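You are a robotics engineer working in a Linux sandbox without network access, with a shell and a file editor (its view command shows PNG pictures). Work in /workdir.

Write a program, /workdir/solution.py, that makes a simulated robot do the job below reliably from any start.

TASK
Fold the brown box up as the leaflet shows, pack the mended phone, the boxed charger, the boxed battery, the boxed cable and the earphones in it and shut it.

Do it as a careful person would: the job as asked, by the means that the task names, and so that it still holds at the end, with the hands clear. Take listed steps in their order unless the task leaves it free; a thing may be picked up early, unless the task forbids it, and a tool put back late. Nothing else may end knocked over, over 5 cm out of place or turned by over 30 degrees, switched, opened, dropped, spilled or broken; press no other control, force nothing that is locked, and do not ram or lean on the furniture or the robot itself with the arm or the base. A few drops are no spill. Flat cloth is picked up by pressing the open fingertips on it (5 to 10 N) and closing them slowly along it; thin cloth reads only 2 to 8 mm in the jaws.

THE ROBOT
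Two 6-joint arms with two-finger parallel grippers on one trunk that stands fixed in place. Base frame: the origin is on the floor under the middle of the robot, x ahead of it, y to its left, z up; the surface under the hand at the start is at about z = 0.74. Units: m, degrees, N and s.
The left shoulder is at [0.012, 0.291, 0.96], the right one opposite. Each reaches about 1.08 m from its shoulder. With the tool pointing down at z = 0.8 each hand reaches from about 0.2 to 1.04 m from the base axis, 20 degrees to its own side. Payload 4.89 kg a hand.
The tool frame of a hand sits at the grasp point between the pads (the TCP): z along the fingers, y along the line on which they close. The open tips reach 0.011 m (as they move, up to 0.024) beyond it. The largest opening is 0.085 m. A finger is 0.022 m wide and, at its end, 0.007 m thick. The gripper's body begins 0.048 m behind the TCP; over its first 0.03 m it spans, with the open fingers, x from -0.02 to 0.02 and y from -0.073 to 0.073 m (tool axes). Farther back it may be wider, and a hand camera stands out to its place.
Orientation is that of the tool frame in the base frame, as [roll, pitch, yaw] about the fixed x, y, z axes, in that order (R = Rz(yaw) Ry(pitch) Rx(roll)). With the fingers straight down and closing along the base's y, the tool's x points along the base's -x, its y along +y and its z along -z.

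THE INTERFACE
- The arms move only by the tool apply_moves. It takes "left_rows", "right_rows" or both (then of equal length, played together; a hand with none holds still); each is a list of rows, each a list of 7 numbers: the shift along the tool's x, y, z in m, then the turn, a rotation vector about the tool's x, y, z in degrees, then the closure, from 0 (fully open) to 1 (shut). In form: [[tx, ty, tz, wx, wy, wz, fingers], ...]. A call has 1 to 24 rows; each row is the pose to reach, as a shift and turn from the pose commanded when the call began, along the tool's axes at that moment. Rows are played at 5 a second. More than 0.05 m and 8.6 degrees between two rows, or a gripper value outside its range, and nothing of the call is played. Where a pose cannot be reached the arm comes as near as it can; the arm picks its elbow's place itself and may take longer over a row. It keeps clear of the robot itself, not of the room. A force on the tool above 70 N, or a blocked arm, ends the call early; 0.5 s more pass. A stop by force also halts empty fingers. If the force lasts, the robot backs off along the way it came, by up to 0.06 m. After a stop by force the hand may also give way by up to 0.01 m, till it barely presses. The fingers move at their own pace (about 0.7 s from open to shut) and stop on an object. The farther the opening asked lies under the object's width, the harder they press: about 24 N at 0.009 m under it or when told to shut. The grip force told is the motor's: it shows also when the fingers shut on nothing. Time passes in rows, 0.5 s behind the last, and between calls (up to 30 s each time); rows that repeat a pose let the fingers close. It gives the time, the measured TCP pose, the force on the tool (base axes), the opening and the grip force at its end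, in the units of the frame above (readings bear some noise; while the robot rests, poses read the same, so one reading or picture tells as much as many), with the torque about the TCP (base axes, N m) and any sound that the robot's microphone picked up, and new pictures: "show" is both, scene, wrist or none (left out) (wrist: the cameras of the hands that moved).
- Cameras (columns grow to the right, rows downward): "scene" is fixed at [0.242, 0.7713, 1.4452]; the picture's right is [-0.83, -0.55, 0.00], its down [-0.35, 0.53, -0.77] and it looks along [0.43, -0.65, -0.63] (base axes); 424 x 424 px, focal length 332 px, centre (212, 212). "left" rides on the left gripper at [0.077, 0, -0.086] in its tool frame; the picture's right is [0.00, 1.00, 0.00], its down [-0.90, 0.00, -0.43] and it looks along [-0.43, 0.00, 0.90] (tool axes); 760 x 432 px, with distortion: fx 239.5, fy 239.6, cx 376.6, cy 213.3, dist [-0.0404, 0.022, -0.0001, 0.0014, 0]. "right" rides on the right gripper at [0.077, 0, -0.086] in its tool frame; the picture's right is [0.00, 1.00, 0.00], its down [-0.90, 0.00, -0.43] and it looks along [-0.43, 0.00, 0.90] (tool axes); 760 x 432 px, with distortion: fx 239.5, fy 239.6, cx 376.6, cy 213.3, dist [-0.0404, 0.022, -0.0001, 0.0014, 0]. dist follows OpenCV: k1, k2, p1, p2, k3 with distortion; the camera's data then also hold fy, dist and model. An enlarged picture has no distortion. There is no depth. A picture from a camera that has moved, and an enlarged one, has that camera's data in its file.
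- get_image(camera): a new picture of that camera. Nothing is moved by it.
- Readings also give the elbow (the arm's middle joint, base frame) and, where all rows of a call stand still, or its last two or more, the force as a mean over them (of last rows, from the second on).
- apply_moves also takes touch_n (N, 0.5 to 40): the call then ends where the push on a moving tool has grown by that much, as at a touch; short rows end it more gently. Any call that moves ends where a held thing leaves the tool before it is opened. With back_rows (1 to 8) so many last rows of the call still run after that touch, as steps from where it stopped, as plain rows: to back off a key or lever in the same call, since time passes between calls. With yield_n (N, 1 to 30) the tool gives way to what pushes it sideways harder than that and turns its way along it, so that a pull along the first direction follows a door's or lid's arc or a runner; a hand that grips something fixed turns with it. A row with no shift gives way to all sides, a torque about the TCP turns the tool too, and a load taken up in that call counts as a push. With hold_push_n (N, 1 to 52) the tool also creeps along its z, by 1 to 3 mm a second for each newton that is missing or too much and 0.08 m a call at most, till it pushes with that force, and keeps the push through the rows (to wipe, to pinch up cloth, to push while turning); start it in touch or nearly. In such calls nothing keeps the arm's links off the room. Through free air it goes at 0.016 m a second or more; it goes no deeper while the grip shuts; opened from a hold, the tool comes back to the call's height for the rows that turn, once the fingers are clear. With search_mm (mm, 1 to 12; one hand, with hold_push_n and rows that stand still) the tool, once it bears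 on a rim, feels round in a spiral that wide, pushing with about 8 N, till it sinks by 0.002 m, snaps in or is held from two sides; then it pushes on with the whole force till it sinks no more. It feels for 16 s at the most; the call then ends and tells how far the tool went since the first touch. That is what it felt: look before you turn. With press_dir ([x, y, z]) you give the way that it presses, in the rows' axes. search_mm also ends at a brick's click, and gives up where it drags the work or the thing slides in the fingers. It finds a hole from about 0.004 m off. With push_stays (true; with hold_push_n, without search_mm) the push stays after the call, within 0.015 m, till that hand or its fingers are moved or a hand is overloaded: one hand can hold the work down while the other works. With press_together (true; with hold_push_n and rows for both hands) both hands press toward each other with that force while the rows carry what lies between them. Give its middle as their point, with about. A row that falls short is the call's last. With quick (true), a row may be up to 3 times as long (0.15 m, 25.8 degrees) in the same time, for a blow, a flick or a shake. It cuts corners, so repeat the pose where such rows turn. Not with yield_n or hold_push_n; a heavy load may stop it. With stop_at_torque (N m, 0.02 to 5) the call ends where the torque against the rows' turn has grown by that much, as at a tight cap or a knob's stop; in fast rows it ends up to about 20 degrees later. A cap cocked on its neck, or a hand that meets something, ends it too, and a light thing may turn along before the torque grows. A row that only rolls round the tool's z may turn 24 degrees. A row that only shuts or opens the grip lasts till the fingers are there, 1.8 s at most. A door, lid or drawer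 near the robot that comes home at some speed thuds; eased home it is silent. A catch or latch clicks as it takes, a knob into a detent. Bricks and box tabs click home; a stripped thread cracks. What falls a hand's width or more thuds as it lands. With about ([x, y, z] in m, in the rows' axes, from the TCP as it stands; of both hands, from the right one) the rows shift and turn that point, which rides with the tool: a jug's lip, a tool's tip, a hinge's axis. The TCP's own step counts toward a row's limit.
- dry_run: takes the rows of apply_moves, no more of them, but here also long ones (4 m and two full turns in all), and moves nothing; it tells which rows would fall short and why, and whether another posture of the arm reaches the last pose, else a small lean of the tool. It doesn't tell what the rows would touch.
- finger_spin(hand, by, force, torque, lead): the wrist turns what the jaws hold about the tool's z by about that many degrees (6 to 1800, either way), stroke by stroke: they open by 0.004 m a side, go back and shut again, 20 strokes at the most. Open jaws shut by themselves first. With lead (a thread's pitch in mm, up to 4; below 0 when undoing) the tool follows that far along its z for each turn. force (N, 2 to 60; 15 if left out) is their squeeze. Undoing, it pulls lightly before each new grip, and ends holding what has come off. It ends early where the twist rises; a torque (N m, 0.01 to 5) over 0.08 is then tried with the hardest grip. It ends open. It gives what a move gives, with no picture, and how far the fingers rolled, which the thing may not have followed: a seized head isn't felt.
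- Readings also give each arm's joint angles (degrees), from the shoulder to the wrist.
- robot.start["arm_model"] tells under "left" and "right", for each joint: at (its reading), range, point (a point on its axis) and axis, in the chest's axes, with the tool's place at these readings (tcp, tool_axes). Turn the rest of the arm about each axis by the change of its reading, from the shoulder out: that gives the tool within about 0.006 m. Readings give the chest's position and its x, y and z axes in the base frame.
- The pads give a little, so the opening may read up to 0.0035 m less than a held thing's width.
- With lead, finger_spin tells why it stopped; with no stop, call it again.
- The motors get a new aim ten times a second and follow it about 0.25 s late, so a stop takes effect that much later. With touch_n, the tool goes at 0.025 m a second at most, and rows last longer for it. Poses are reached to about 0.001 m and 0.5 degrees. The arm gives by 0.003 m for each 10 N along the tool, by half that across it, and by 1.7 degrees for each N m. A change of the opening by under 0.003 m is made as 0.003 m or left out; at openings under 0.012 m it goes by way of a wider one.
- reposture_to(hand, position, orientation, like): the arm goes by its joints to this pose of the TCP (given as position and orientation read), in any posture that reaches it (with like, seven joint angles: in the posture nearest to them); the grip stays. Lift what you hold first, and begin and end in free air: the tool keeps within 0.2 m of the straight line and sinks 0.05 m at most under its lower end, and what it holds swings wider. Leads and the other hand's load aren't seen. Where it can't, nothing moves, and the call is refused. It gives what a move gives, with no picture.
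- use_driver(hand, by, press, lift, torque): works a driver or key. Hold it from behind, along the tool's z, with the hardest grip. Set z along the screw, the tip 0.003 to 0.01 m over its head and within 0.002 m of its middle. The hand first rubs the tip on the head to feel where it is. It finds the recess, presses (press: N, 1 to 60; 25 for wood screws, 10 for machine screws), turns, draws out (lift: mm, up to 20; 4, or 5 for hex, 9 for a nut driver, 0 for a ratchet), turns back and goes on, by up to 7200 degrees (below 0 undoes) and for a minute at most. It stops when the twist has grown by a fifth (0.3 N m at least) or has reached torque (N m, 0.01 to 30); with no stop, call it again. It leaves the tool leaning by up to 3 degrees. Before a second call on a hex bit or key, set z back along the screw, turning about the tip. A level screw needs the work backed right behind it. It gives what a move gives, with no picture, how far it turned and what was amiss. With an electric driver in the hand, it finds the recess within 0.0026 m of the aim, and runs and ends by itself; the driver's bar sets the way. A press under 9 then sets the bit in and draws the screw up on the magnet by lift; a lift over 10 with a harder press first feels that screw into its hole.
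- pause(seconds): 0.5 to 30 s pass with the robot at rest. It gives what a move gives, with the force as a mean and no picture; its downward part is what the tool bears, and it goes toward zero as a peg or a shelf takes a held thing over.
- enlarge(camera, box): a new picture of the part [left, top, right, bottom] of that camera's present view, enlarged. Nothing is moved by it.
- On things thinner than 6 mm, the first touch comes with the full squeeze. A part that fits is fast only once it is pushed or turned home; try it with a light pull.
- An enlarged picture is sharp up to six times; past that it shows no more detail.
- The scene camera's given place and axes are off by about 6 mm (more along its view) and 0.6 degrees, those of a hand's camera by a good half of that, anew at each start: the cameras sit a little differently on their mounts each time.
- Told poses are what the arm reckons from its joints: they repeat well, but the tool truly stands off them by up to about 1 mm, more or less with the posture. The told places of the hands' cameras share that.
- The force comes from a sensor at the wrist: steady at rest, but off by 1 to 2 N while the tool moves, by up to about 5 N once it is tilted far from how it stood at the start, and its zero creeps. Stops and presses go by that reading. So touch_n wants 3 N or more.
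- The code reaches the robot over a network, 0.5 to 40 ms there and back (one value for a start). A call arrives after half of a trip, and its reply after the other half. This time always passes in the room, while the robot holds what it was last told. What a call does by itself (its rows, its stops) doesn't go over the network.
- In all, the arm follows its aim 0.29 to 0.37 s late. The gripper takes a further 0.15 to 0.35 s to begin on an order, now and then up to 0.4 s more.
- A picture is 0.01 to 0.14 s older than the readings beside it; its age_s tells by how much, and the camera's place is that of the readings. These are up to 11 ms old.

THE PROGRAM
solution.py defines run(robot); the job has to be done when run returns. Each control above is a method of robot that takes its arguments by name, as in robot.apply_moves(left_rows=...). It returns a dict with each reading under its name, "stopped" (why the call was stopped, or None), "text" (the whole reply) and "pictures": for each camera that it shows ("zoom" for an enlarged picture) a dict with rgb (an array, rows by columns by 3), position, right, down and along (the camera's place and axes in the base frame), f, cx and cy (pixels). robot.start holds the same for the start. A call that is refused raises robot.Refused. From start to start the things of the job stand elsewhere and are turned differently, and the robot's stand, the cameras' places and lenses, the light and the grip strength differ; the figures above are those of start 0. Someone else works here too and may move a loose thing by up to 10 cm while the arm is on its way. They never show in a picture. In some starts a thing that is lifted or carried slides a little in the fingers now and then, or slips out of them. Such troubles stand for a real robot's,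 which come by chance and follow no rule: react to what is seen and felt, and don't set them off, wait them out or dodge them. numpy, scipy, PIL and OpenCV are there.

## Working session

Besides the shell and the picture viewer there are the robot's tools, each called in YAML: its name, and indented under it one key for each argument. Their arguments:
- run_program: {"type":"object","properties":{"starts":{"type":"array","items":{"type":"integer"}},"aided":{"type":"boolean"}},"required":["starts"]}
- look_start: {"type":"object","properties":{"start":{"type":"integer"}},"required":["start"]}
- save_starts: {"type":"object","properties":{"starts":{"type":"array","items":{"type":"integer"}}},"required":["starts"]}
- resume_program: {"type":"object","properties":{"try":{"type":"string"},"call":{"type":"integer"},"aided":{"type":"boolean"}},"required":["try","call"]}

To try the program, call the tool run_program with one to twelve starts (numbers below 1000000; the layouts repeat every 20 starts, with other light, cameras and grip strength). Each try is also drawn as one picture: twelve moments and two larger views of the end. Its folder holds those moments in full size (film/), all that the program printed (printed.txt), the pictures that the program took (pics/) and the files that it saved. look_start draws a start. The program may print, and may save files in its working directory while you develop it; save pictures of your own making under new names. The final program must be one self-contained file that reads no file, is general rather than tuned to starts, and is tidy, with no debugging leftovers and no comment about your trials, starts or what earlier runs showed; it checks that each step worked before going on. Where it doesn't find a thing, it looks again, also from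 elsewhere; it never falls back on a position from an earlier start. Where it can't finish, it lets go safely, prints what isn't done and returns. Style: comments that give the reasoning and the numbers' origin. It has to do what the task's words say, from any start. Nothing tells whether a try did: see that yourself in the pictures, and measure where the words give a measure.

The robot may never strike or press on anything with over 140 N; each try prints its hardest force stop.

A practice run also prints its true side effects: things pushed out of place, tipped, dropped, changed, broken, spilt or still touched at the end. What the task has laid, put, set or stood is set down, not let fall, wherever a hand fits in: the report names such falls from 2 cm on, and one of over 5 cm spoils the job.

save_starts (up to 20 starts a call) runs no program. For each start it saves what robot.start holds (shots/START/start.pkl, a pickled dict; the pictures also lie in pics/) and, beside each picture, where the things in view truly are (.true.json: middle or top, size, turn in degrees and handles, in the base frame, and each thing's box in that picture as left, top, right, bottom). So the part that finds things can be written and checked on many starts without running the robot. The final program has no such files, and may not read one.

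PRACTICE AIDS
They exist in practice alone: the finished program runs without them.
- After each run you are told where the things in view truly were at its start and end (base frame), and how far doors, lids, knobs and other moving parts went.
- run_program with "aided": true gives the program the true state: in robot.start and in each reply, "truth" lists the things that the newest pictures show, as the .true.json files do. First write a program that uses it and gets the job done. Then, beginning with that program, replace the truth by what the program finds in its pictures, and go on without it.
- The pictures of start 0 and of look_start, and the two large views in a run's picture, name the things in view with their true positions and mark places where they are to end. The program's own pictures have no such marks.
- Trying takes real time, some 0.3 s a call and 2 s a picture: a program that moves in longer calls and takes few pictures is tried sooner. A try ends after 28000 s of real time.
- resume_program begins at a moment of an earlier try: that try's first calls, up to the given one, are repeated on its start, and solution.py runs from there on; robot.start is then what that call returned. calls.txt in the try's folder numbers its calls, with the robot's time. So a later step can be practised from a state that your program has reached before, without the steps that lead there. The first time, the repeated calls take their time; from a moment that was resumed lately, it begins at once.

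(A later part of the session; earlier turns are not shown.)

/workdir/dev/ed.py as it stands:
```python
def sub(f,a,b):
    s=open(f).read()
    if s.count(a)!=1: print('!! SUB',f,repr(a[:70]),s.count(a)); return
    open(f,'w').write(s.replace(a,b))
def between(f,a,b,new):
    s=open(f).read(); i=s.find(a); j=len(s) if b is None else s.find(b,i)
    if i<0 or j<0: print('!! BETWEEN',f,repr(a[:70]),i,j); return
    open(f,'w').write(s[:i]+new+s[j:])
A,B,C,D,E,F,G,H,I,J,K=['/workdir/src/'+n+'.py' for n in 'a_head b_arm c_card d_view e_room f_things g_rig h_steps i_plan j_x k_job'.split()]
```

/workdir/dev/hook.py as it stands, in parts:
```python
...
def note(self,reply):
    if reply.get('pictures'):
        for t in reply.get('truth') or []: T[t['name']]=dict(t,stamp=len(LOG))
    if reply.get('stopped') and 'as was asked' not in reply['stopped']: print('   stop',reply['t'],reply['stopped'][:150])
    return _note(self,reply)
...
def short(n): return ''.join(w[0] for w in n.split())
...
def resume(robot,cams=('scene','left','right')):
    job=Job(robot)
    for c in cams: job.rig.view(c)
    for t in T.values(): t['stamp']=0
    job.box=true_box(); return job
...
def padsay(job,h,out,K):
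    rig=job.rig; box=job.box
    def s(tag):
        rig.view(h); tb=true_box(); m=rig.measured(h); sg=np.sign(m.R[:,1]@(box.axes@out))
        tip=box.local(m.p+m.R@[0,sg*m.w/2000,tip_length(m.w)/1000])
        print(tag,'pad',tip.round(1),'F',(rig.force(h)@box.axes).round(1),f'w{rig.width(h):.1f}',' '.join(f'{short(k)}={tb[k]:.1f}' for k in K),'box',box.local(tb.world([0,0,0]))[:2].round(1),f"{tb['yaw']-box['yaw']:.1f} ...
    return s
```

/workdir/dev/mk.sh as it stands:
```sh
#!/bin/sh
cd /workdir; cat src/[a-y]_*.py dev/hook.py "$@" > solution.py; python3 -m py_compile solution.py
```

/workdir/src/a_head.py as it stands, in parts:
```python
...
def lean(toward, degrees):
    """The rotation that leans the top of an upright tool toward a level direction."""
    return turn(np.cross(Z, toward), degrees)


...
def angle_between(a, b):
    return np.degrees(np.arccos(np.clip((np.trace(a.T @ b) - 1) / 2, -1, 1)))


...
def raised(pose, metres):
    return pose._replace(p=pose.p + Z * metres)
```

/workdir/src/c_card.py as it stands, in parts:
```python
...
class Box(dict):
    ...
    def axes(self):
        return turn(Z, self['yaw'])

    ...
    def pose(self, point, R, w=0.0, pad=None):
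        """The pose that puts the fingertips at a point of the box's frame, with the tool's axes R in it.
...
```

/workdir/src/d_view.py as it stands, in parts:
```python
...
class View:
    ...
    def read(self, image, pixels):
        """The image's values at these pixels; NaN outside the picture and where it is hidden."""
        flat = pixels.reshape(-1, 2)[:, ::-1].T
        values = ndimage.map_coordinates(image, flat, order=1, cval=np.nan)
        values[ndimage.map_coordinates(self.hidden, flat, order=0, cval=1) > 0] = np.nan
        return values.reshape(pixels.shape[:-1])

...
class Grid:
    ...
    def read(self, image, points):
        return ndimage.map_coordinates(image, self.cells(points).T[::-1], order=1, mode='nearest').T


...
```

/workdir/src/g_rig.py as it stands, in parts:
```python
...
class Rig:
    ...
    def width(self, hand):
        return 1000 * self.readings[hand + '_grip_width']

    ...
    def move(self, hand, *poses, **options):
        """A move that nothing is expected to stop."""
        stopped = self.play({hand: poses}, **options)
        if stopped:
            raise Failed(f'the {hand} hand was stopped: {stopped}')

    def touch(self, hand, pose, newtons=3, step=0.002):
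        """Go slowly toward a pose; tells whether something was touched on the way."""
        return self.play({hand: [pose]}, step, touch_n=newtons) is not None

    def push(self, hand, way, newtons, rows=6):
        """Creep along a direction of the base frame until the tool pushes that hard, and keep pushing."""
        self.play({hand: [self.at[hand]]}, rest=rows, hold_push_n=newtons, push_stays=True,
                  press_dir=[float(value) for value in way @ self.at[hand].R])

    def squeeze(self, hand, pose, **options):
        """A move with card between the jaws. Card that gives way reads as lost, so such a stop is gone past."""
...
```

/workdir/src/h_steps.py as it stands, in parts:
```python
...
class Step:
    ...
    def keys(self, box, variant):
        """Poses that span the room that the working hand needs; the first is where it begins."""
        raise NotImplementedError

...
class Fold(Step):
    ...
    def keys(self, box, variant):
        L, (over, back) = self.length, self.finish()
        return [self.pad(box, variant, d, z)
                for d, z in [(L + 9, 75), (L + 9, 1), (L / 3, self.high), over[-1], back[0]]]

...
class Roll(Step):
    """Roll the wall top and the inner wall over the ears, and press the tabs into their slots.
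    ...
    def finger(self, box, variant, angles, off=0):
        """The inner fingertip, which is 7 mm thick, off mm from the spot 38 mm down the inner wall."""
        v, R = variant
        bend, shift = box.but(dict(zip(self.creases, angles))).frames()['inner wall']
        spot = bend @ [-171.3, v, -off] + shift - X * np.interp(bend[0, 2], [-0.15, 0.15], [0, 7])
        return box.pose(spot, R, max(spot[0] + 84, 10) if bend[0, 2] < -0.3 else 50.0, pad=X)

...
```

```bash
cd /workdir; cat src/d_view.py src/e_room.py
```

```text
# ---------------------------------------------------------------------------------------------- seeing the box

class View:
    """A picture freed of lens distortion, with its camera's place."""

    def __init__(self, picture, camera, mounts):
        self.camera, self.mounts = camera, mounts
        self.K = np.array([[picture['f'], 0, picture['cx'] - 0.5],
                           [0, picture.get('fy', picture['f']), picture['cy'] - 0.5], [0, 0, 1]])
        lens = np.array([0] * 5 if picture.get('dist') is None else picture['dist'], float)
        self.rgb = cv2.undistort(np.ascontiguousarray(picture['rgb']), self.K, lens)
        border = cv2.undistort(np.full(self.rgb.shape[:2], 255, np.uint8), self.K, lens) < 255
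        self.told = (np.array(picture['position']),
                     np.array([picture['right'], picture['down'], picture['along']]).T)
        # Card is told from the bench by log(red / blue), which shade and exposure leave alone.
        smooth = cv2.GaussianBlur(self.rgb.astype(np.float32), (0, 0), 0.7) + 6
        self.brown = np.log(smooth[..., 0] / smooth[..., 2])
        self.light = smooth.mean(-1)
        self.hidden = cv2.dilate(border.astype(np.uint8), np.ones((5, 5), np.uint8))
        if camera != 'scene':
            # The own fingers are the dark grey patch that comes in from the bottom of the picture.
            dark = (self.light < 0.42 * np.percentile(self.light, 75)) & (self.brown < 0.35)
            dark[:235] = False
            patches = ndimage.label(dark)[0]
            own = np.isin(patches, patches[-12:-4][patches[-12:-4] > 0])
            self.hidden |= cv2.dilate(own.astype(np.uint8), np.ones((13, 13), np.uint8))

    @property
    def place(self):
        """The camera's position and axes, with the error of its mount (shift, then turn) taken out."""
        position, axes = self.told
        error = self.mounts[self.camera]
        return position + axes @ error[:3], axes @ cv2.Rodrigues(np.radians(error[3:]))[0]

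    def project(self, points):
        position, axes = self.place
        d = (points - position) @ axes @ self.K.T
        return d[..., :2] / np.maximum(d[..., 2:], 0.01)

    def rays(self, pixels):
        return unit(np.c_[pixels, np.ones(len(pixels))] @ np.linalg.inv(self.K).T @ self.place[1].T)

    def hide(self, balls, radii):
        """Leave out what lies behind these balls."""
        position, axes = self.place
        for ball, radius in zip(balls, radii):
            way = unit(ball - position)
            if way @ axes[:, 2] > 0.25:
                a = unit(np.cross(way, axes[:, 0]))
                ring = [ball + 1.15 * radius * (a * h[0] + np.cross(way, a) * h[1])
                        for h in map(heading, range(0, 360, 30))]
                fill(self.hidden, self.project(np.array(ring)))

    def read(self, image, pixels):
        """The image's values at these pixels; NaN outside the picture and where it is hidden."""
        flat = pixels.reshape(-1, 2)[:, ::-1].T
        values = ndimage.map_coordinates(image, flat, order=1, cval=np.nan)
        values[ndimage.map_coordinates(self.hidden, flat, order=0, cval=1) > 0] = np.nan
        return values.reshape(pixels.shape[:-1])

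    def from_above(self, image, grid, z=TABLE):
        """The image as it lies on a level plane; NaN where that is not seen."""
        pixels = self.project(grid.points(z)).astype(np.float32)
        values = cv2.remap(image.astype(np.float32), pixels, None, cv2.INTER_LINEAR)
        values[cv2.remap(self.hidden, pixels, None, cv2.INTER_NEAREST, borderValue=1) > 0] = np.nan
        return values

    def card(self, box=None):
        """Per pixel 1 for card, -1 for anything else and 0 for hidden.

        Card reads 0.34 browner than the bench, and the floor lies half way between. Once the box is found
        it gives the card's own reading; before that the bench has to, though the bluer wall may mislead.
        """
        seen = self.hidden == 0
        inside = seen & (silhouette(box, self.project, seen.shape) > 0) if box else np.zeros_like(seen)
        if inside.sum() > 2000:
            level = np.percentile(self.brown[inside], 40) - 0.11
        else:
            level = np.percentile(self.brown[seen & (self.light > np.median(self.light))], 25) + 0.27
        return np.clip((self.brown - level) / 0.06, -1, 1) * seen


class Grid:
    """A square map of the bench round a middle point: columns along x, rows along y."""

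    def __init__(self, middle, reach, cell):
        self.cell, self.size = cell, 2 * int(reach / cell) + 1
        self.corner = np.array(middle[:2]) - cell * (self.size // 2)

    def points(self, z=TABLE):
        x, y = np.meshgrid(*(self.corner[:, None] + self.cell * np.arange(self.size)))
        return np.dstack([x, y, np.full_like(x, z)])

    def cells(self, points):
        return (points[..., :2] - self.corner) / self.cell

    def read(self, image, points):
        return ndimage.map_coordinates(image, self.cells(points).T[::-1], order=1, mode='nearest').T


def fill(image, polygon, value=1):
    cv2.fillPoly(image, [np.round(np.clip(polygon, -9000, 9000) * 8).astype(np.int32)], value, shift=3)


def silhouette(box, project, shape):
    mask = np.zeros(shape, np.uint8)
    slabs = box.slabs()
    for faces in np.split(project(np.concatenate(slabs, 1)), np.cumsum([slab.shape[1] for slab in slabs])[:-1], 1):
        for face in faces:
            fill(mask, face)
    return mask


def outline_points(view, box):
    """The rim samples that lie on the box's silhouette: panel, point, pixel and outward normal."""
    mask = silhouette(box, view.project, view.light.shape).astype(np.float32)
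    outer, inner, ahead = (view.project(box.place(RIM_PANEL, RIM_POINT + shift))
                           for shift in (0, Z * CARD, RIM_WAY))
    normal = unit((ahead - outer)[:, ::-1] * [1, -1] + 1e-9)
    reach = abs(((inner - outer) * normal).sum(1, keepdims=True)) / 2 + 2
    one, two = (view.read(mask, (outer + inner) / 2 + k * reach * normal) for k in (1, -1))
    normal *= np.where(one < two, 1, -1)[:, None]
    top = ((inner - outer) * normal).sum(1, keepdims=True) > 0
    pixel = np.where(top, inner, outer)
    keep = (abs(one - two) > 0.9) & (view.read(mask, pixel + 5 * normal) < 0.1)
    return RIM_PANEL[keep], (RIM_POINT + top * Z * CARD)[keep], pixel[keep], normal[keep]


def find_edges(view, pixel, normal, reach):
    """Along each normal, the offset in pixels of the best step from card to not card; NaN if there is none."""
    offsets = np.arange(-reach - 2, reach + 2.1, 0.5)
    line = pixel[:, None] + offsets[:, None] * normal[:, None]
    along = normal[:, None, ::-1] * [1, -1]
    profile = np.mean([view.read(view.brown, line + k * along) for k in (-1.5, 0, 1.5)], 0)
    step = np.nan_to_num(profile[:, :-6] - profile[:, 6:])
    offsets = offsets[3:-3]
    best = np.argmax((np.minimum(step, 0.35) + 0.1 * step) * (1 - 0.3 * abs(offsets) / reach), 1)
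    weight = np.maximum(step - 0.5 * step[np.arange(len(step)), best][:, None], 0) + 1e-9
    weight *= abs(offsets - offsets[best][:, None]) <= 2
    return np.where(step[np.arange(len(step)), best] > 0.17, weight @ offsets / weight.sum(1), np.nan)


POSE_DOUBT = {'x': 0.02, 'y': 0.02, 'yaw': 5.0}
MOUNT_DOUBT = [0.004] * 3 + [0.4] * 3   # the cameras' stated errors, m and degrees


def fit_box(views, box, creases=(), calibrate=False, reaches=(12, 7, 4, 2.5, 2)):
    """Move the box, the named creases and, if asked, the camera mounts until the silhouette fits its edges.

    Returns the box and the share of the silhouette in view that lies on an edge.
    """
    keys = list(POSE_DOUBT) + list(creases)
    cameras = sorted({view.camera for view in views}) if calibrate else []
    mounts = views[0].mounts
    doubt = np.array(list(POSE_DOUBT.values()) + [8.0] * len(creases) + MOUNT_DOUBT * len(cameras))
    prior = np.array([box[key] for key in keys] + [0.0] * 6 * len(cameras))
    values = np.concatenate([prior[:len(keys)]] + [mounts[camera] for camera in cameras])

    def unpack(values):
        mounts.update(zip(cameras, values[len(keys):].reshape(-1, 6)))
        return box.but(dict(zip(keys, values)))

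    def misses(values):
        guess = unpack(values)
        return np.concatenate([((view.project(guess.place(panels, points)) - target) * normal).sum(1)
                               for view, panels, points, target, normal in matches])

    for reach in reaches:
        matches, sought = [], 0
        for view in views:
            panels, points, pixel, normal = outline_points(view, unpack(values))
            offset = find_edges(view, pixel, normal, reach)
            found = np.isfinite(offset)
            sought += len(offset)
            matches.append((view, panels[found], points[found],
                            (pixel + offset[:, None] * normal)[found], normal[found]))
        miss = misses(values)
        if len(miss) < 30:
            return box, 0.0
        slope = np.array([(misses(values + step) - miss) * 100 for step in np.diag(doubt / 100)]).T
        change = np.zeros(len(values))
        for scale in np.geomspace(reach, max(reach / 3, 0.6), 6):
            # Neighbouring samples err alike, so each counts as a quarter of an independent one.
            weight = 0.25 / (1 + ((miss + slope @ change) / scale) ** 2)
            change = -np.linalg.solve(slope.T * weight @ slope + np.eye(len(values)),
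                                      slope.T * weight @ miss + (values - prior) / doubt)
        values = values + change * doubt
    return unpack(values), (abs(misses(values)) < 1.2).sum() / sought


def search_box(views, box, reach, yaws):
    """The likeliest places of the box within reach (m) of where it is thought to be, by its silhouette."""
    grid, patch = Grid(box.world([0, 0, 0]), reach + 0.4, 0.004), Grid(box.world([0, 0, 0]), 0.4, 0.004)
    maps = [np.nan_to_num(view.from_above(view.card(), grid)) for view in views]
    found = []
    for yaw in yaws:
        score = 0
        for view, seen in zip(views, maps):
            eye = view.place[0]
            inside = silhouette(box.but({'yaw': yaw}), lambda p: patch.cells(
                eye + (p - eye) * (TABLE - eye[2]) / (p[..., 2:] - eye[2])), (patch.size, patch.size))
            around = cv2.dilate(inside, np.ones((15, 15), np.uint8))
            score = score + cv2.matchTemplate(seen, 2.0 * inside.astype(np.float32) - around, cv2.TM_CCORR)
        _, best, _, cell = cv2.minMaxLoc(score)
        x, y = grid.corner + grid.cell * (np.array(cell) + patch.size // 2)
        found.append((best, box.but({'x': x, 'y': y, 'yaw': wrap(yaw)})))
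    found.sort(key=lambda entry: -entry[0])
    distinct = []
    for _, guess in found:
        if all(abs(wrap(guess['yaw'] - other['yaw'])) > 20 for other in distinct):
            distinct.append(guess)
    return distinct[:3]


def read_creases(views, box, creases, starts):
    """The crease angles whose silhouette covers most card and least else, tried one by one from each start.

    An ear that is folded in stands on card and adds nothing to the silhouette; it is known by the dark flutes
    of its cut edge. Where the pictures do not tell, the box's present angles stand.
    """
    ears = np.isin(RIM_PANEL, [k for k, name in enumerate(PANELS) if name in creases and 'ear' in name])
    tops = ears & (abs(RIM_POINT[:, 1]) > 144) & (abs(RIM_POINT[:, 0]) > 86)
    cues = []
    for view in views:
        card = view.card(box).astype(np.float32)
        dark = 1 - view.light / cv2.morphologyEx(view.light, cv2.MORPH_CLOSE, np.ones((7, 7), np.uint8))
        flutes = cv2.GaussianBlur(np.clip(dark - 0.07, 0, 0.25), (0, 0), 1.3)
        cues.append((view, card, flutes * (cv2.dilate(card, np.ones((5, 5), np.uint8)) > 0)))

    def score(guess):
        edges = guess.place(RIM_PANEL[tops], RIM_POINT[tops] + Z * CARD / 2)
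        total = -3 * sum(min(abs(guess[name] - box[name]), 20) for name in creases)
        for view, card, flutes in cues:
            total += cv2.sumElems(card * silhouette(guess, view.project, card.shape))[0]
            total += 400 * np.nansum(view.read(flutes, view.project(edges)))
        return total

    found = []
    for start in starts:
        guess = box.but(start)
        for name in creases:
            angles = [guess[name], *(range(-60, 115, 3) if 'ear' in name else range(0, 115, 5))]
            guess = max((guess.but({name: angle}) for angle in angles), key=score)
        found.append(guess)
    return max(found, key=score)


# ---------------------------------------------------------------------------------------------- seeing the room

MAT = np.array([0.218, 0.278])   # the mat that the things lie on, m
MAT_TOP = TABLE + 0.006


def tall_points(first, second):
    """Points of whatever stands well above the bench (leaflet, tools), from two views that differ by a shift."""
    grey = [cv2.normalize(np.log(view.light), None, 0, 255, cv2.NORM_MINMAX, cv2.CV_8U) for view in (first, second)]
    a = cv2.goodFeaturesToTrack(grey[0], 900, 0.01, 5, mask=1 - cv2.dilate(first.hidden, np.ones((9, 9), np.uint8)))
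    if a is None:
        return np.zeros((0, 3))
    eyes = first.place[0], second.place[0]
    guess = second.project(eyes[0] + 0.5 * first.rays(a[:, 0])).astype(np.float32)[:, None]
    flow = dict(winSize=(15, 15), maxLevel=3, flags=cv2.OPTFLOW_USE_INITIAL_FLOW)
    b, there, _ = cv2.calcOpticalFlowPyrLK(grey[0], grey[1], a, guess.copy(), **flow)
    again, back, _ = cv2.calcOpticalFlowPyrLK(grey[1], grey[0], b, b - guess + a, **flow)
    a, b = a[:, 0], b[:, 0]
    one, two = first.rays(a), second.rays(b)
    normal = np.cross(one, two)
    depth = (np.cross(eyes[1] - eyes[0], two) * normal).sum(1) / ((normal ** 2).sum(1) + 1e-12)
    points = eyes[0] + depth[:, None] * one
    keep = ((there & back)[:, 0] > 0) & (np.linalg.norm(again[:, 0] - a, axis=1) < 0.5)
    keep &= np.linalg.norm(second.project(points) - b, axis=1) < 0.7
    keep &= np.isfinite(second.read(second.light, b)) & (depth > 0.2) & (depth < 0.9)
    return points[keep & (points[:, 2] > TABLE + 0.045)]


class Bench:
    """The room as far as it is known before the first look round: a bare bench."""

    def gap(self, balls, clutter=True):
        """For each pose's hull the narrowest gap to the room."""
        return (balls[..., 2] - TABLE - Arm.RADII)[..., Arm.ALL_BUT_TIPS].min(-1)


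class Room(Bench):
    """The bench's front edge, the wall at its end, the mat and all that stands about."""

    def __init__(self, views, pairs, box):
        self.grid = grid = Grid(box.world([60, 0, 0]), 0.95, 0.004)
        self.spots = grid.points()
        light = np.array([view.from_above(np.log(view.light), grid) for view in views])
        self.front = self.find_front(light, box)
        depth = self.depth(self.spots)
        bench = (depth > 0.015) & (depth < 0.72)
        far = np.linalg.norm(self.spots - box.world([68, 0, 0]), axis=-1)

        def common(layers, percentile):
            """What most views see in each cell, each taken against its own reading of the bare bench."""
            near = [layer[bench & (far < 0.6) & np.isfinite(layer)] for layer in layers]
            return self.agreed(np.array([layer - np.percentile(values, percentile)
                                         for layer, values in zip(layers, near) if len(values)]), 0.5)

        light = common(light, 50)
        brown = common([view.from_above(view.brown, grid) for view in views], 30)
        self.mat = self.find_mat((light < -0.6) & bench)
        self.wall = self.find_wall(light, brown, bench, box)

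        # Flat clutter: the mat, and beyond the blank whatever is brown (the tools' leather tray).
        clutter = cv2.morphologyEx(((brown > 0.25) & bench & (far > 0.4)).astype(np.uint8),
                                   cv2.MORPH_OPEN, np.ones((5, 5), np.uint8))
        fill(clutter, grid.cells(self.mat))
        self.free = (ndimage.distance_transform_edt(1 - clutter) - ndimage.distance_transform_edt(clutter)) * grid.cell

        points = np.vstack([tall_points(*pair) for pair in pairs])
        points = points[(self.depth(points) > 0) & (points @ self.wall[0] > self.wall[1] + 0.05)]
        if len(points):
            points = points[cKDTree(points).query_ball_point(points, 0.05, return_length=True) >= 4]
        # What is seen up there stands on something, and may go on above the picture: the leaflet is 0.35 m high.
        tops = np.where(points[:, 2] > TABLE + 0.12, TABLE + 0.36, points[:, 2] + 0.02)
        self.tall = cKDTree([[x, y, z] for (x, y, _), top in zip(points, tops) for z in np.arange(TABLE, top, 0.03)]
                            + [[0, 0, -1]])

    @staticmethod
    def agreed(layers, share):
        """Per cell the value that this share of the views that see it stay under."""
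        rank = (share * np.maximum(np.isfinite(layers).sum(0) - 1, 0)).astype(int)
        return np.nan_to_num(np.take_along_axis(np.sort(layers, 0), rank[None], 0)[0])

    def find_front(self, light, box):
        """The normal and offset of the line with the most edge along it that passes between robot and blank."""
        # Only edges that lie in the bench's plane fall on the same cell from every viewpoint.
        slopes = np.array([np.gradient(cv2.GaussianBlur(layer, (7, 7), 1.2))[::-1] for layer in light])
        edge = np.minimum(self.agreed(np.hypot(slopes[:, 0], slopes[:, 1]), 0.25) / 0.04, 1)
        blank = cv2.dilate(silhouette(box, self.grid.cells, edge.shape), np.ones((7, 7), np.uint8))
        use = (edge > 0.125) & (np.isfinite(light).sum(0) >= 2) & (blank == 0)
        across = unit(np.nansum(np.clip(slopes, -0.05, 0.05), 0)[:, use].T + 1e-9)
        offsets = np.arange(1000) * self.grid.cell - 2
        lines = []
        for normal in map(heading, np.arange(-75, 75.1, 0.5)):
            bins = np.round((self.spots[use] @ normal + 2) / self.grid.cell).astype(int)
            votes = ndimage.gaussian_filter1d(np.bincount(bins, (across @ normal[:2]) ** 8 * edge[use], 1000), 1)
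            behind = box.world([0, 0, 0]) @ normal - offsets
            votes = (votes - ndimage.median_filter(votes, 21)) * ((offsets > 0.15) & (behind > 0.04) & (behind < 0.45))
            lines.append((votes.max(), normal, offsets[votes.argmax()]))
        return max(lines, key=lambda line: line[0])[1:]

    def find_wall(self, light, brown, bench, box):
        """The wall stands square to the front edge beyond the mat. Its foot is a dark line, and it is bluer."""
        normal = np.cross(Z, self.front[0])
        normal *= np.sign(normal @ (box.world([0, 0, 0]) - self.mat.mean(0)))
        first = (self.mat @ normal).min() + 0.016
        bins = np.round((first - self.spots @ normal) / self.grid.cell).astype(int) * bench
        light, brown = (np.array([np.median(layer[bins == k]) if (bins == k).any() else 0 for k in range(1, 100)])
                        for layer in (light, brown))
        k = np.arange(6, 93)
        score = np.minimum(light[k - 6], light[k + 6]) - light[k] + 2 * (brown[k - 2] - brown[k + 2])
        return normal, first - (k[score.argmax()] + 1) * self.grid.cell

    def find_mat(self, dark):
        """The corners of the mat: the dark rectangle on the bench."""
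        patch = Grid([0, 0], 0.22, self.grid.cell)
        found = []
        for angle in range(0, 180, 2):
            corners = np.array([[-1, -1, 0], [1, -1, 0], [1, 1, 0], [-1, 1, 0]]) * [*MAT / 2, 0] @ turn(Z, angle).T
            shape = np.zeros((patch.size, patch.size), np.float32)
            fill(shape, patch.cells(corners * 1.2), -1)
            fill(shape, patch.cells(corners))
            _, score, _, cell = cv2.minMaxLoc(cv2.matchTemplate(dark.astype(np.float32), shape, cv2.TM_CCORR))
            found.append((score, corners + self.spots[cell[1] + patch.size // 2, cell[0] + patch.size // 2]))
        return max(found, key=lambda entry: entry[0])[1]

    def depth(self, points):
        """How far points lie in from the bench's front edge."""
        return points @ self.front[0] - self.front[1]

    def upright_gap(self, points):
        """The way to the wall or to anything tall. The wall is found to 1 cm; a sheet's margins bear no marks."""
        tall = self.tall.query(points, distance_upper_bound=0.2)[0]
        return np.minimum(points @ self.wall[0] - self.wall[1] - 0.008, np.minimum(tall, 0.2) - 0.03)

    def clutter_gap(self, points):
        """The way to the flat clutter, taken to be 3 cm high all over for the things that lie on it."""
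        beside, above = self.grid.read(self.free, points), points[..., 2] - TABLE - 0.03
        return np.where(above > 0, np.hypot(np.maximum(beside, 0), above), beside)

    def gap(self, balls, clutter=True):
        gap = self.upright_gap(balls)
        if clutter:
            gap = np.minimum(gap, self.clutter_gap(balls))
        return np.minimum((gap - Arm.RADII).min(-1), super().gap(balls))

    def box_gap(self, box):
        """By how much the box lies clear of everything, with the base wholly on the bench."""
        rim = box.rim()[::2]
        base = box.world([[u, v, 0] for u in (-83, 83) for v in (-113, 113)])
        return min(self.upright_gap(rim).min(), self.grid.read(self.free, rim).min(), self.depth(base).min() - 0.01)
```

```bash
cd /workdir; for r in 057 058 059; do echo == $r; cat runs/${r}_start0/printed.txt | cut -c1-200; done; cat runs/056_start0/printed.txt | cut -c1-200; sed -n 150,200p runs/056_start0/calls.txt | cut -c1-160
```

```text
== 057
0.632 0.07559999999999999 -17.612271958551784
start pad [-67.1 -19.3 110. ] F [ 0.7 -0.5 -0.3] w85.3 fw=51.3 wt=41.2 iw=1.2 box [0. 0.] 0.0
-135 105 pad [-1.349e+02 -1.000e-01  1.050e+02] F [ 0.6  0.2 -0.6] w30.0 fw=51.3 wt=41.2 iw=1.2 box [0. 0.] 0.0
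-135 72 pad [-135.4   -0.2   71.8] F [ 0.7 -0.7 -0.4] w30.0 fw=51.3 wt=41.2 iw=1.2 box [0. 0.] 0.0
-105 72 pad [-105.    -0.3   71.8] F [-0.5 -0.2  0.1] w30.0 fw=61.0 wt=45.4 iw=1.4 box [0. 0.] 0.0
-75 72 pad [-75.3   0.1  72. ] F [-0.8 -0.1  0.5] w29.6 fw=80.8 wt=48.2 iw=2.1 box [0. 0.] 0.0
-58 66 pad [-58.    0.1  66.2] F [-1.4 -0.1  0.8] w30.0 fw=90.6 wt=52.5 iw=3.0 box [0. 0.] 0.0
-54 55 pad [-53.3  -0.   57.2] F [-1.2 -1.4  3.6] w30.4 fw=90.6 wt=68.0 iw=6.2 box [0. 0.] 0.0
-54 45 pad [-53.   -0.1  47.6] F [ 0.  -0.4  4.5] w30.0 fw=90.6 wt=85.2 iw=8.2 box [0. 0.] 0.0
-54 35 pad [-51.6  -0.1  38.7] F [ 0.8 -1.3  8. ] w31.2 fw=90.6 wt=98.0 iw=12.4 box [0. 0.] 0.0
-54 25 pad [-50.7  -0.1  30.8] F [ 1.8 -1.5 10.9] w33.2 fw=90.5 wt=98.7 iw=30.5 box [0. 0.] 0.0
-54 15 pad [-50.    0.6  21.1] F [ 0.8  0.2 11. ] w35.2 fw=90.5 wt=98.5 iw=52.4 box [0. 0.] 0.0
w22 pad [-59.4   0.1  17.3] F [ 1.9 -0.8  4.6] w23.6 fw=90.2 wt=97.8 iw=55.7 box [0. 0.] 0.0
w16 pad [-62.6   0.2  17.2] F [6.3 1.4 2.6] w21.2 fw=88.6 wt=96.8 iw=61.5 box [0. 0.] 0.0
w12 pad [-63.4   0.2  17.1] F [9.3 2.1 1.1] w20.4 fw=88.6 wt=94.0 iw=65.5 box [-0.4 -0.1] 0.1
w10 pad [-63.4  -0.   17.3] F [10.9  0.6  1.9] w20.4 fw=88.6 wt=93.0 iw=66.9 box [-0.6 -0.2] 0.1
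open pad [-56.8   0.2  15.7] F [2.5 1.1 2.1] w40.8 fw=88.2 wt=93.5 iw=56.7 box [-0.6 -0.2] 0.1
== 058
(90, 96, 30) pad [-46.6   0.4  34.4] F [-0.2 -1.5  9. ] w38.0 fw=89.6 wt=98.0 iw=17.4 box [0. 0.] 0.0
   stop 426.3 stopped in row 5 (right hand): the held thing left the tool; the commanded pose is now the measured one
   stop 428.0 stopped in row 4 (right hand): the held thing left the tool; the commanded pose is now the measured one
(90, 96, 45) pad [-54.3   0.5  25.7] F [2.4 0.6 7.2] w29.6 fw=90.3 wt=98.2 iw=37.2 box [-0.2 -0.1] 0.2
(90, 96, 58) pad [-59.2   0.7  21.3] F [3.6 0.2 6.3] w24.8 fw=90.3 wt=98.3 iw=50.6 box [-0.4 -0.1] 0.1
(90, 94, 69) pad [-62.4   0.6  19.6] F [5.2 0.1 5.9] w20.8 fw=90.1 wt=98.2 iw=57.4 box [-0.4 -0.1] 0.1
   stop 433.6 stopped in row 3 (right hand): the held thing left the tool; the commanded pose is now the measured one
(90, 84, 86) pad [-63.6   0.5  19.8] F [4.5 0.6 2.3] w20.4 fw=88.6 wt=97.4 iw=60.6 box [-0.4 -0.1] 0.1
(90, 72, 106) pad [-64.5   0.6  19.7] F [11.5  3.  -1.1] w19.6 fw=88.6 wt=94.8 iw=64.4 box [-0.6 -0.2] 0.1
(90, 70, 112) pad [-64.7   0.5  19.7] F [11.8  3.1 -0.7] w19.6 fw=88.6 wt=94.1 iw=65.4 box [-1.  -0.3] 0.0
over pad [-75.   -0.1  62.8] F [-1.3 -1.8  2.6] w7.6 fw=48.3 wt=60.2 iw=34.9 box [-1.  -0.3] 0.0
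   stop 444.0 stopped in row 7 (right hand): the held thing left the tool; the commanded pose is now the measured one
   heard  49.100000000000016
end pad [-77.9  -0.4  82. ] F [ 0.2 -0.  -0.1] w0.0 fw=43.1 wt=57.5 iw=34.9 box [-1.  -0.3] 0.0
== 059
(90, 96, 30) pad [-41.2   0.8  28.4] F [ 1.5 -0.4  6.1] w42.8 fw=90.3 wt=98.2 iw=21.6 box [-0.2 -0.1] 0.2
(90, 96, 45) pad [-48.7   0.5  20.5] F [ 1.8 -0.3  5.7] w35.2 fw=90.6 wt=98.4 iw=36.2 box [-0.2 -0.1] 0.2
   stop 429.5 stopped in row 4 (right hand): the held thing left the tool; the commanded pose is now the measured one
   stop 431.0 stopped in row 4 (right hand): the held thing left the tool; the commanded pose is now the measured one
(90, 96, 58) pad [-56.    0.6  14.4] F [3.  0.5 4.1] w28.1 fw=90.2 wt=97.9 iw=52.2 box [-0.4 -0.1] 0.1
(90, 88, 75) pad [-59.7   0.4  12.5] F [5.5 1.1 3.9] w24.0 fw=89.8 wt=97.8 iw=58.4 box [-0.6 -0.2] 0.1
(90, 76, 95) pad [-61.4   0.6  12.8] F [8.9 1.9 2.2] w22.8 fw=88.6 wt=96.3 iw=62.2 box [-0.8 -0.2] -0.0
(90, 66, 112) pad [-65.2   0.5  12.7] F [10.4  2.9  1.2] w19.6 fw=88.5 wt=85.2 iw=78.7 box [-1.6 -0.1] -0.0
(90, 60, 124) pad [-67.5   0.4  12.8] F [15.1  2.5  1.2] w18.0 fw=88.5 wt=81.2 iw=84.9 box [-2.4 -0.3] -0.4
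over pad [-78.5   0.2  61.5] F [0.6 0.1 1. ] w0.0 fw=52.2 wt=58.8 iw=44.2 box [-2.4 -0.3] -0.4
   heard  47.80000000000005
end pad [-79.8  -1.   77.1] F [ 0.8 -0.5 -0.9] w0.0 fw=52.2 wt=57.2 iw=43.7 box [-2.4 -0.3] -0.4
58 survey front [1. 0.] 0.388 wall -0.591 tall 2788 err=[0.3, 0.1],-0.5 
78 left side by left score 30 pin (35, -70) 25
   shift -0.7715078482094212
   held 12.856904759700136
130   after l err=[0.9, -1.1],-0.1 ls=89/87 lfe=-38/-0 lbe=-37/0
130 right side by right score 27 pin (35, 40) 25
   shift -2.6073794245397885
   held 15.115885683611133
192   after r err=[0.4, -0.5],-0.3 rs=88/88 rfe=-38/-37 rbe=-37/-37
192 right ears by right score 36 pin (35, 40) 25
247   after r err=[0.3, -0.9],-0.3 rs=89/88 rfe=81/85 rbe=87/85
276 relocated [-21.  -1.] -0 cpu 2 err=[1.1, -1.3],-0.0 
276 left ears by left score 20 pin (-35, -70) 25
348   after l err=[1.4, -0.8],0.1 ls=91/88 lfe=75/85 lbe=93/83
348 front wall by right score 28 pin (35, 40) 25
   shift -7.088745314379077
   held 3.7973675092095047
   heard  47.70000000000005
FAILED the right hand was stopped: the arm fell short of its pose
150 380.9 s apply_moves
151 384.0 s apply_moves
152 388.6 s apply_moves
153 390.3 s apply_moves
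154 391.5 s apply_moves
155 394.4 s apply_moves
156 399.8 s apply_moves
157 403.5 s apply_moves
158 409.0 s pause
159 412.4 s apply_moves
160 414.1 s apply_moves
161 417.5 s apply_moves
162 422.0 s apply_moves
163 423.8 s apply_moves
164 425.5 s apply_moves
165 427.1 s apply_moves
166 428.6 s apply_moves
167 430.0 s apply_moves
168 431.0 s apply_moves
169 432.5 s apply_moves
170 434.4 s apply_moves
171 437.0 s apply_moves
172 438.2 s apply_moves
173 439.9 s apply_moves
```

```bash
cd /workdir; python3 - <<'E'
import json,glob
t=json.load(open(glob.glob('shots/0/*scene*.true.json')[0] if glob.glob('shots/0/*scene*.true.json') else glob.glob('shots/*/pics/*scene*.true.json')[0]))
for x in (t if isinstance(t,list) else t.get('things',t)):
    print(str(x)[:330])
E
ls runs/059_start0 runs/059_start0/pics | head -40
```

```text
{'name': 'brown box', 'centre': [0.484, -0.044, 0.741], 'size': [0.223, 0.163, 0.003], 'yaw': -70.0, 'tilt': 0, 'foot_top_z': [0.74, 0.743], 'box': [224, 237, 280, 278]}
{'name': 'mended phone', 'centre': [0.697, -0.332, 0.754], 'size': [0.104, 0.043, 0.016], 'yaw': 140.0, 'tilt': 0, 'foot_top_z': [0.746, 0.762], 'box': [259, 164, 274, 185]}
{'name': 'brown box inside', 'top': [0.485, -0.043, 0.743], 'size': [0.196, 0.126], 'yaw': -70.0}
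{'name': 'boxed charger', 'centre': [0.653, -0.415, 0.758], 'size': [0.056, 0.042, 0.024], 'yaw': 133.0, 'tilt': 0, 'foot_top_z': [0.746, 0.77], 'box': [283, 162, 295, 176]}
{'name': 'boxed battery', 'centre': [0.577, -0.343, 0.754], 'size': [0.056, 0.04, 0.016], 'yaw': 142.0, 'tilt': 0, 'foot_top_z': [0.746, 0.762], 'box': [286, 182, 299, 195]}
{'name': 'boxed cable', 'centre': [0.592, -0.48, 0.755], 'size': [0.052, 0.038, 0.019], 'yaw': 139.0, 'tilt': 0, 'foot_top_z': [0.746, 0.765], 'box': [305, 163, 318, 175]}
{'name': 'earphones', 'centre': [0.515, -0.408, 0.755], 'size': [0.044, 0.04, 0.019], 'yaw': 131.0, 'tilt': 0, 'foot_top_z': [0.746, 0.765], 'box': [310, 182, 322, 193]}
{'name': 'brown box back wall', 'centre': [0.582, -0.009, 0.741], 'moves': 'turns', 'axis': [0.34, -0.94, 0.0], 'pivot': [0.56, -0.017, 0.741], 'now': -0.0, 'shut_open': [90.0, 0.0], 'box': [212, 227, 239, 262]}
{'name': 'brown box right back ear', 'centre': [0.626, -0.135, 0.741], 'handles': [[0.643, -0.125, 0.741]], 'moves': 'turns', 'axis': [0.34, -0.94, 0.0], 'pivot': [0.603, -0.145, 0.741], 'now': 0.0, 'shut_open': [90.0, 0.0]}
{'name': 'brown box right side', 'centre': [0.529, -0.17, 0.741], 'moves': 'turns', 'axis': [-0.94, -0.34, 0.0], 'pivot': [0.521, -0.149, 0.741], 'now': 0.0, 'shut_open': [90.0, 0.0]}
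{'name': 'brown box lid', 'centre': [0.675, 0.024, 0.741], 'moves': 'turns', 'axis': [0.34, -0.94, 0.0], 'pivot': [0.603, -0.001, 0.741], 'now': 0.0, 'shut_open': [90.0, 0.0], 'box': [174, 202, 231, 256]}
{'name': 'brown box left back ear', 'centre': [0.536, 0.117, 0.741], 'handles': [[0.557, 0.115, 0.741]], 'moves': 'turns', 'axis': [0.34, -0.94, 0.0], 'pivot': [0.512, 0.109, 0.741], 'now': 0.0, 'shut_open': [90.0, 0.0], 'box': [207, 258, 224, 271]}
{'name': 'brown box right lid wing', 'centre': [0.72, -0.092, 0.741], 'handles': [[0.733, -0.099, 0.741]], 'moves': 'turns', 'axis': [-0.94, -0.34, 0.0], 'pivot': [0.711, -0.076, 0.741], 'now': 0.0, 'shut_open': [90.0, 0.0], 'box': [202, 198, 228, 211]}
{'name': 'brown box left side', 'centre': [0.438, 0.082, 0.741], 'moves': 'turns', 'axis': [0.94, 0.34, 0.0], 'pivot': [0.446, 0.061, 0.741], 'now': 0.0, 'shut_open': [90.0, 0.0], 'box': [219, 262, 267, 288]}
{'name': 'brown box front wall', 'centre': [0.385, -0.079, 0.741], 'moves': 'turns', 'axis': [-0.34, 0.94, 0.0], 'pivot': [0.407, -0.072, 0.741], 'now': -0.0, 'shut_open': [90.0, 0.0], 'box': [269, 253, 293, 283]}
{'name': 'brown box left lid wing', 'centre': [0.636, 0.142, 0.741], 'handles': [[0.642, 0.157, 0.741]], 'moves': 'turns', 'axis': [0.94, 0.34, 0.0], 'pivot': [0.639, 0.125, 0.741], 'now': 0.0, 'shut_open': [90.0, 0.0], 'box': [174, 243, 211, 260]}
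runs/059_start0:
calls.txt
film
film.png
pics
printed.txt
solution.py

runs/059_start0/pics:
199_scene.json
199_scene.png
200_left.json
200_left.png
201_right.json
201_right.png
207_right.json
207_right.png
209_right.json
209_right.png
213_right.json
213_right.png
215_right.json
215_right.png
218_right.json
218_right.png
220_right.json
220_right.png
222_right.json
222_right.png
225_right.json
225_right.png
229_right.json
229_right.png
```

```bash
cd /workdir; python3 - <<'E'
exec(open('dev/ed.py').read())
sub('dev/hook.py',"f'w{rig.width(h):.1f}',' '.join(f'{short(k)}={tb[k]:.1f}' for k in K),'box'","f'w{rig.width(h):.1f} g{rig.readings[h+\"_grip_force\"]:.0f}',' '.join(f'{short(k)}={tb[k]:.1f}' for k in K),'box'")
sub('dev/hook.py',"reply['stopped'][:150])","reply['stopped'][:70])\n    if 'short' in reply.get('text','') and 'fell' in reply.get('text',''): print('   TEXT',reply['text'][:300])")
E
cat > dev/x3.py <<'E'
def run(robot):
    job=resume(robot); rig=job.rig; st=Roll(); hand='right'; box=job.box; R=box.axes.T@rig.at[hand].R
    variant=min(st.variants,key=lambda v:angle_between(v[1],R)); K=['front wall','wall top','inner wall']; v,R=variant
    SAY=padsay(job,hand,X,K); self=st
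    rig.move(hand,st.keys(box,variant)[0],rest=2)
    first = np.array([box[name] for name in self.creases])
    raised_wall = np.array([90, min(first[1] + 11, 96), first[2] + 2])
    level = np.array([90, 96, first[2] + 10])
    way = [first, *np.linspace(first, raised_wall, 7)[1:], *np.linspace(raised_wall, level, 7)[1:]]
    rig.move(hand, self.finger(box, variant, first, 16))
    rig.move(hand, *[self.finger(box, variant, angles) for angles in way], step=0.005, rest=1)
    SAY('level')
    for (u,z,sl) in ((-41,24,5),(-48,14,10),(-56,8,12)):
        rig.squeeze(hand, box.pose([u,v,z],lean(X,sl)@R,u+83+35*np.tan(np.radians(sl)),pad=X), step=0.003, rest=2); SAY(f'{u} {z}')
    for sl in (12,9,6,3,1,1,1):
        w=rig.width(hand); u=-83+w-35*np.tan(np.radians(sl))-3
        rig.squeeze(hand, box.pose([u,v,8],lean(X,sl)@R,w,pad=X)._replace(w=9.0), step=0.002, rest=3); SAY(f'sl {sl}')
        if rig.width(hand)<11 and sl<2: break
    rig.squeeze(hand, box.pose([-78, v, 12], R, 30), rest=3); SAY('open')
    over = box.pose([-78, v, 62], R)
    rig.move(hand, over._replace(w=30.0), raised(over._replace(w=30.0), 0.01)); rig.squeeze(hand, over, rest=3); SAY('over')
    rig.touch(hand, raised(over, -0.02), 5, 0.003); SAY('touch')
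    rig.push(hand, -Z, 23, 9); SAY('pushed '+rig.sounds)
    rig.move(hand, raised(over, 0.02)); SAY('end')
E
dev/mk.sh dev/x3.py
```

```text
(no output)
```

resume_program:
  try: "056_start0"
  call: 159
  aided: true

```text
start 0: the program ran to its end; ended at 451 s after 37 calls; force stops 0; side effects: parcel is still touched; picture: runs/060_start0/film.png
truly, at the start (base frame, m): brown box middle [0.643, 0.075, 0.741], turned -108.0 degrees; mended phone middle [0.765, -0.308, 0.754], turned 103.0 degrees; brown box inside top [0.645, 0.075, 0.743], turned -108.0 degrees; boxed charger middle [0.681, -0.349, 0.758], turned 96.0 degrees; boxed battery middle [0.662, -0.245, 0.754], turned 105.0 degrees; boxed cable middle [0.593, -0.365, 0.755], turned 102.0 degrees; earphones middle [0.574, -0.262, 0.755], turned 94.0 degrees; brown box front wall middle [0.544, 0.108, 0.741], turned to -0.0 degrees (shut 90.0, open 0.0); brown box wall top middle [0.52, 0.116, 0.741], turned to -0.0 degrees (shut 90.0, open 0.0); brown box inner wall middle [0.495, 0.124, 0.741], turned to -0.0 degrees (shut 90.0, open 0.0); brown box right front ear middle [0.5, -0.019, 0.741], turned to -0.0 degrees (shut 90.0, open 0.0); brown box left front ear middle [0.584, 0.236, 0.741], turned to -0.0 degrees (shut 90.0, open 0.0); brown box right side middle [0.601, -0.052, 0.741], turned to 0.0 degrees (shut 90.0, open 0.0); brown box left side middle [0.685, 0.203, 0.741], turned to 0.0 degrees (shut 90.0, open 0.0); brown box back wall middle [0.742, 0.043, 0.741], turned to -0.0 degrees (shut 90.0, open 0.0); brown box right back ear middle [0.7, -0.084, 0.741], turned to 0.0 degrees (shut 90.0, open 0.0)
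truly, at the end (base frame, m): brown box middle [0.631, 0.076, 0.741], turned -108.0 degrees; brown box inside top [0.633, 0.075, 0.743], turned -108.0 degrees; boxed charger middle [0.681, -0.349, 0.758], turned 96.0 degrees; earphones middle [0.574, -0.262, 0.755], turned 94.0 degrees; brown box wall top middle [0.557, 0.1, 0.787], turned to 88.8 degrees (shut 90.0, open 0.0); brown box left back ear middle [0.735, 0.133, 0.764], turned to 83.0 degrees (shut 90.0, open 0.0); brown box left side middle [0.665, 0.182, 0.764], turned to 90.2 degrees (shut 90.0, open 0.0); brown box inner wall middle [0.56, 0.098, 0.765], turned to 90.3 degrees (shut 90.0, open 0.0); brown box front wall middle [0.553, 0.101, 0.764], turned to 89.4 degrees (shut 90.0, open 0.0); brown box back wall middle [0.731, 0.044, 0.741], turned to 0.0 degrees (shut 90.0, open 0.0); brown box right front ear middle [0.531, 0.021, 0.764], turned to 89.6 degrees (shut 90.0, open 0.0); brown box left front ear middle [0.582, 0.178, 0.764], turned to 89.6 degrees (shut 90.0, open 0.0); brown box right back ear middle [0.682, -0.031, 0.764], turned to 85.0 degrees (shut 90.0, open 0.0); brown box right side middle [0.597, -0.03, 0.764], turned to 90.2 degrees (shut 90.0, open 0.0); brown box lid middle [0.825, 0.014, 0.742], turned to -0.0 degrees (shut 90.0, open 0.0); brown box left lid wing middle [0.866, 0.131, 0.742], turned to 0.0 degrees (shut 90.0, open 0.0)
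truly, parts that move: brown box front wall turns from 90 (shut) to 0 (open) degrees: -0 at the start, -0 to 90.6 on the way, 89.4 at the end; brown box wall top turns from 90 (shut) to 0 (open) degrees: -0 at the start, -0 to 98.5 on the way, 88.8 at the end; brown box inner wall turns from 90 (shut) to 0 (open) degrees: -0 at the start, -0 to 107.3 on the way, 90.3 at the end; brown box right front ear turns from 90 (shut) to 0 (open) degrees: -0 at the start, -0 to 91.8 on the way, 89.6 at the end; brown box left front ear turns from 90 (shut) to 0 (open) degrees: -0 at the start, -0 to 92 on the way, 89.6 at the end; brown box right side turns from 90 (shut) to 0 (open) degrees: 0 at the start, 0 to 90.2 on the way, 90.2 at the end; brown box left side turns from 90 (shut) to 0 (open) degrees: 0 at the start, 0 to 90.3 on the way, 90.2 at the end; brown box back wall turns from 90 (shut) to 0 (open) degrees: -0 at the start, -0 to -0 on the way, 0 at the end
level pad [-36.9   0.1  38.4] F [-0.2 -0.4  3.3] w51.2 g1 fw=90.6 wt=92.1 iw=9.9 box [0. 0.] 0.0
-41 24 pad [-38.2   0.3  26.5] F [ 2.  -3.1  5.3] w47.6 g1 fw=90.6 wt=98.4 iw=20.7 box [0. 0.] 0.0
-48 14 pad [-45.    0.   16.4] F [3.2 0.7 4.4] w43.6 g2 fw=90.6 wt=98.5 iw=40.6 box [0. 0.] 0.0
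   stop 428.9 stopped in row 5 (right hand): the held thing left the tool; the comma
-56 8 pad [-55.3   0.    9.3] F [ 2.9 -0.6  2.1] w35.2 g2 fw=90.5 wt=98.0 iw=54.5 box [0. 0.] 0.0
sl 12 pad [-70.6   0.2  11.7] F [-9.6 -5.7  9.4] w18.4 g20 fw=90.6 wt=68.5 iw=107.3 box [0. 0.] 0.0
sl 9 pad [-73.    0.1  11.1] F [ 5.4 -1.4  5.4] w14.9 g11 fw=90.5 wt=75.8 iw=104.5 box [0. 0.] 0.0
sl 6 pad [-73.9   0.   11. ] F [6.9 0.4 3.8] w12.4 g7 fw=89.7 wt=78.4 iw=102.0 box [-0.2 -0.1] -0.0
sl 3 pad [-74.1   0.   10.7] F [ 7.2 -1.8  4.8] w10.8 g5 fw=89.6 wt=80.4 iw=100.0 box [-0.4 -0.1] 0.1
   stop 438.7 stopped in row 4 (right hand): the held thing left the tool; the comma
sl 1 pad [-74.4   0.2   9.9] F [4.7 0.8 2.4] w9.6 g3 fw=89.6 wt=80.4 iw=100.0 box [-0.8 -0.2] -0.0
open pad [-63.4   0.3  11.9] F [ 0.3 -0.3 -0.5] w29.6 g0 fw=89.4 wt=80.4 iw=98.5 box [-0.8 -0.2] -0.0
over pad [-78.2   0.6  62.2] F [ 0.   0.3 -0.6] w0.0 g19 fw=89.4 wt=80.4 iw=98.5 box [-0.8 -0.2] -0.0
touch pad [-77.8   0.4  49.4] F [ 0.2  0.1 -0.8] w0.0 g20 fw=89.4 wt=80.4 iw=98.5 box [-0.8 -0.2] -0.0
pushed click, click pad [-76.9   0.4  48. ] F [ 0.6 -5.1 22.7] w0.0 g14 fw=90.2 wt=88.8 iw=90.3 box [-0.8 -0.1] -0.2
end pad [-79.2  -1.1  77.7] F [ 0.4  0.3 -0.9] w0.0 g20 fw=89.4 wt=88.8 iw=90.3 box [-0.8 -0.1] -0.2
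```

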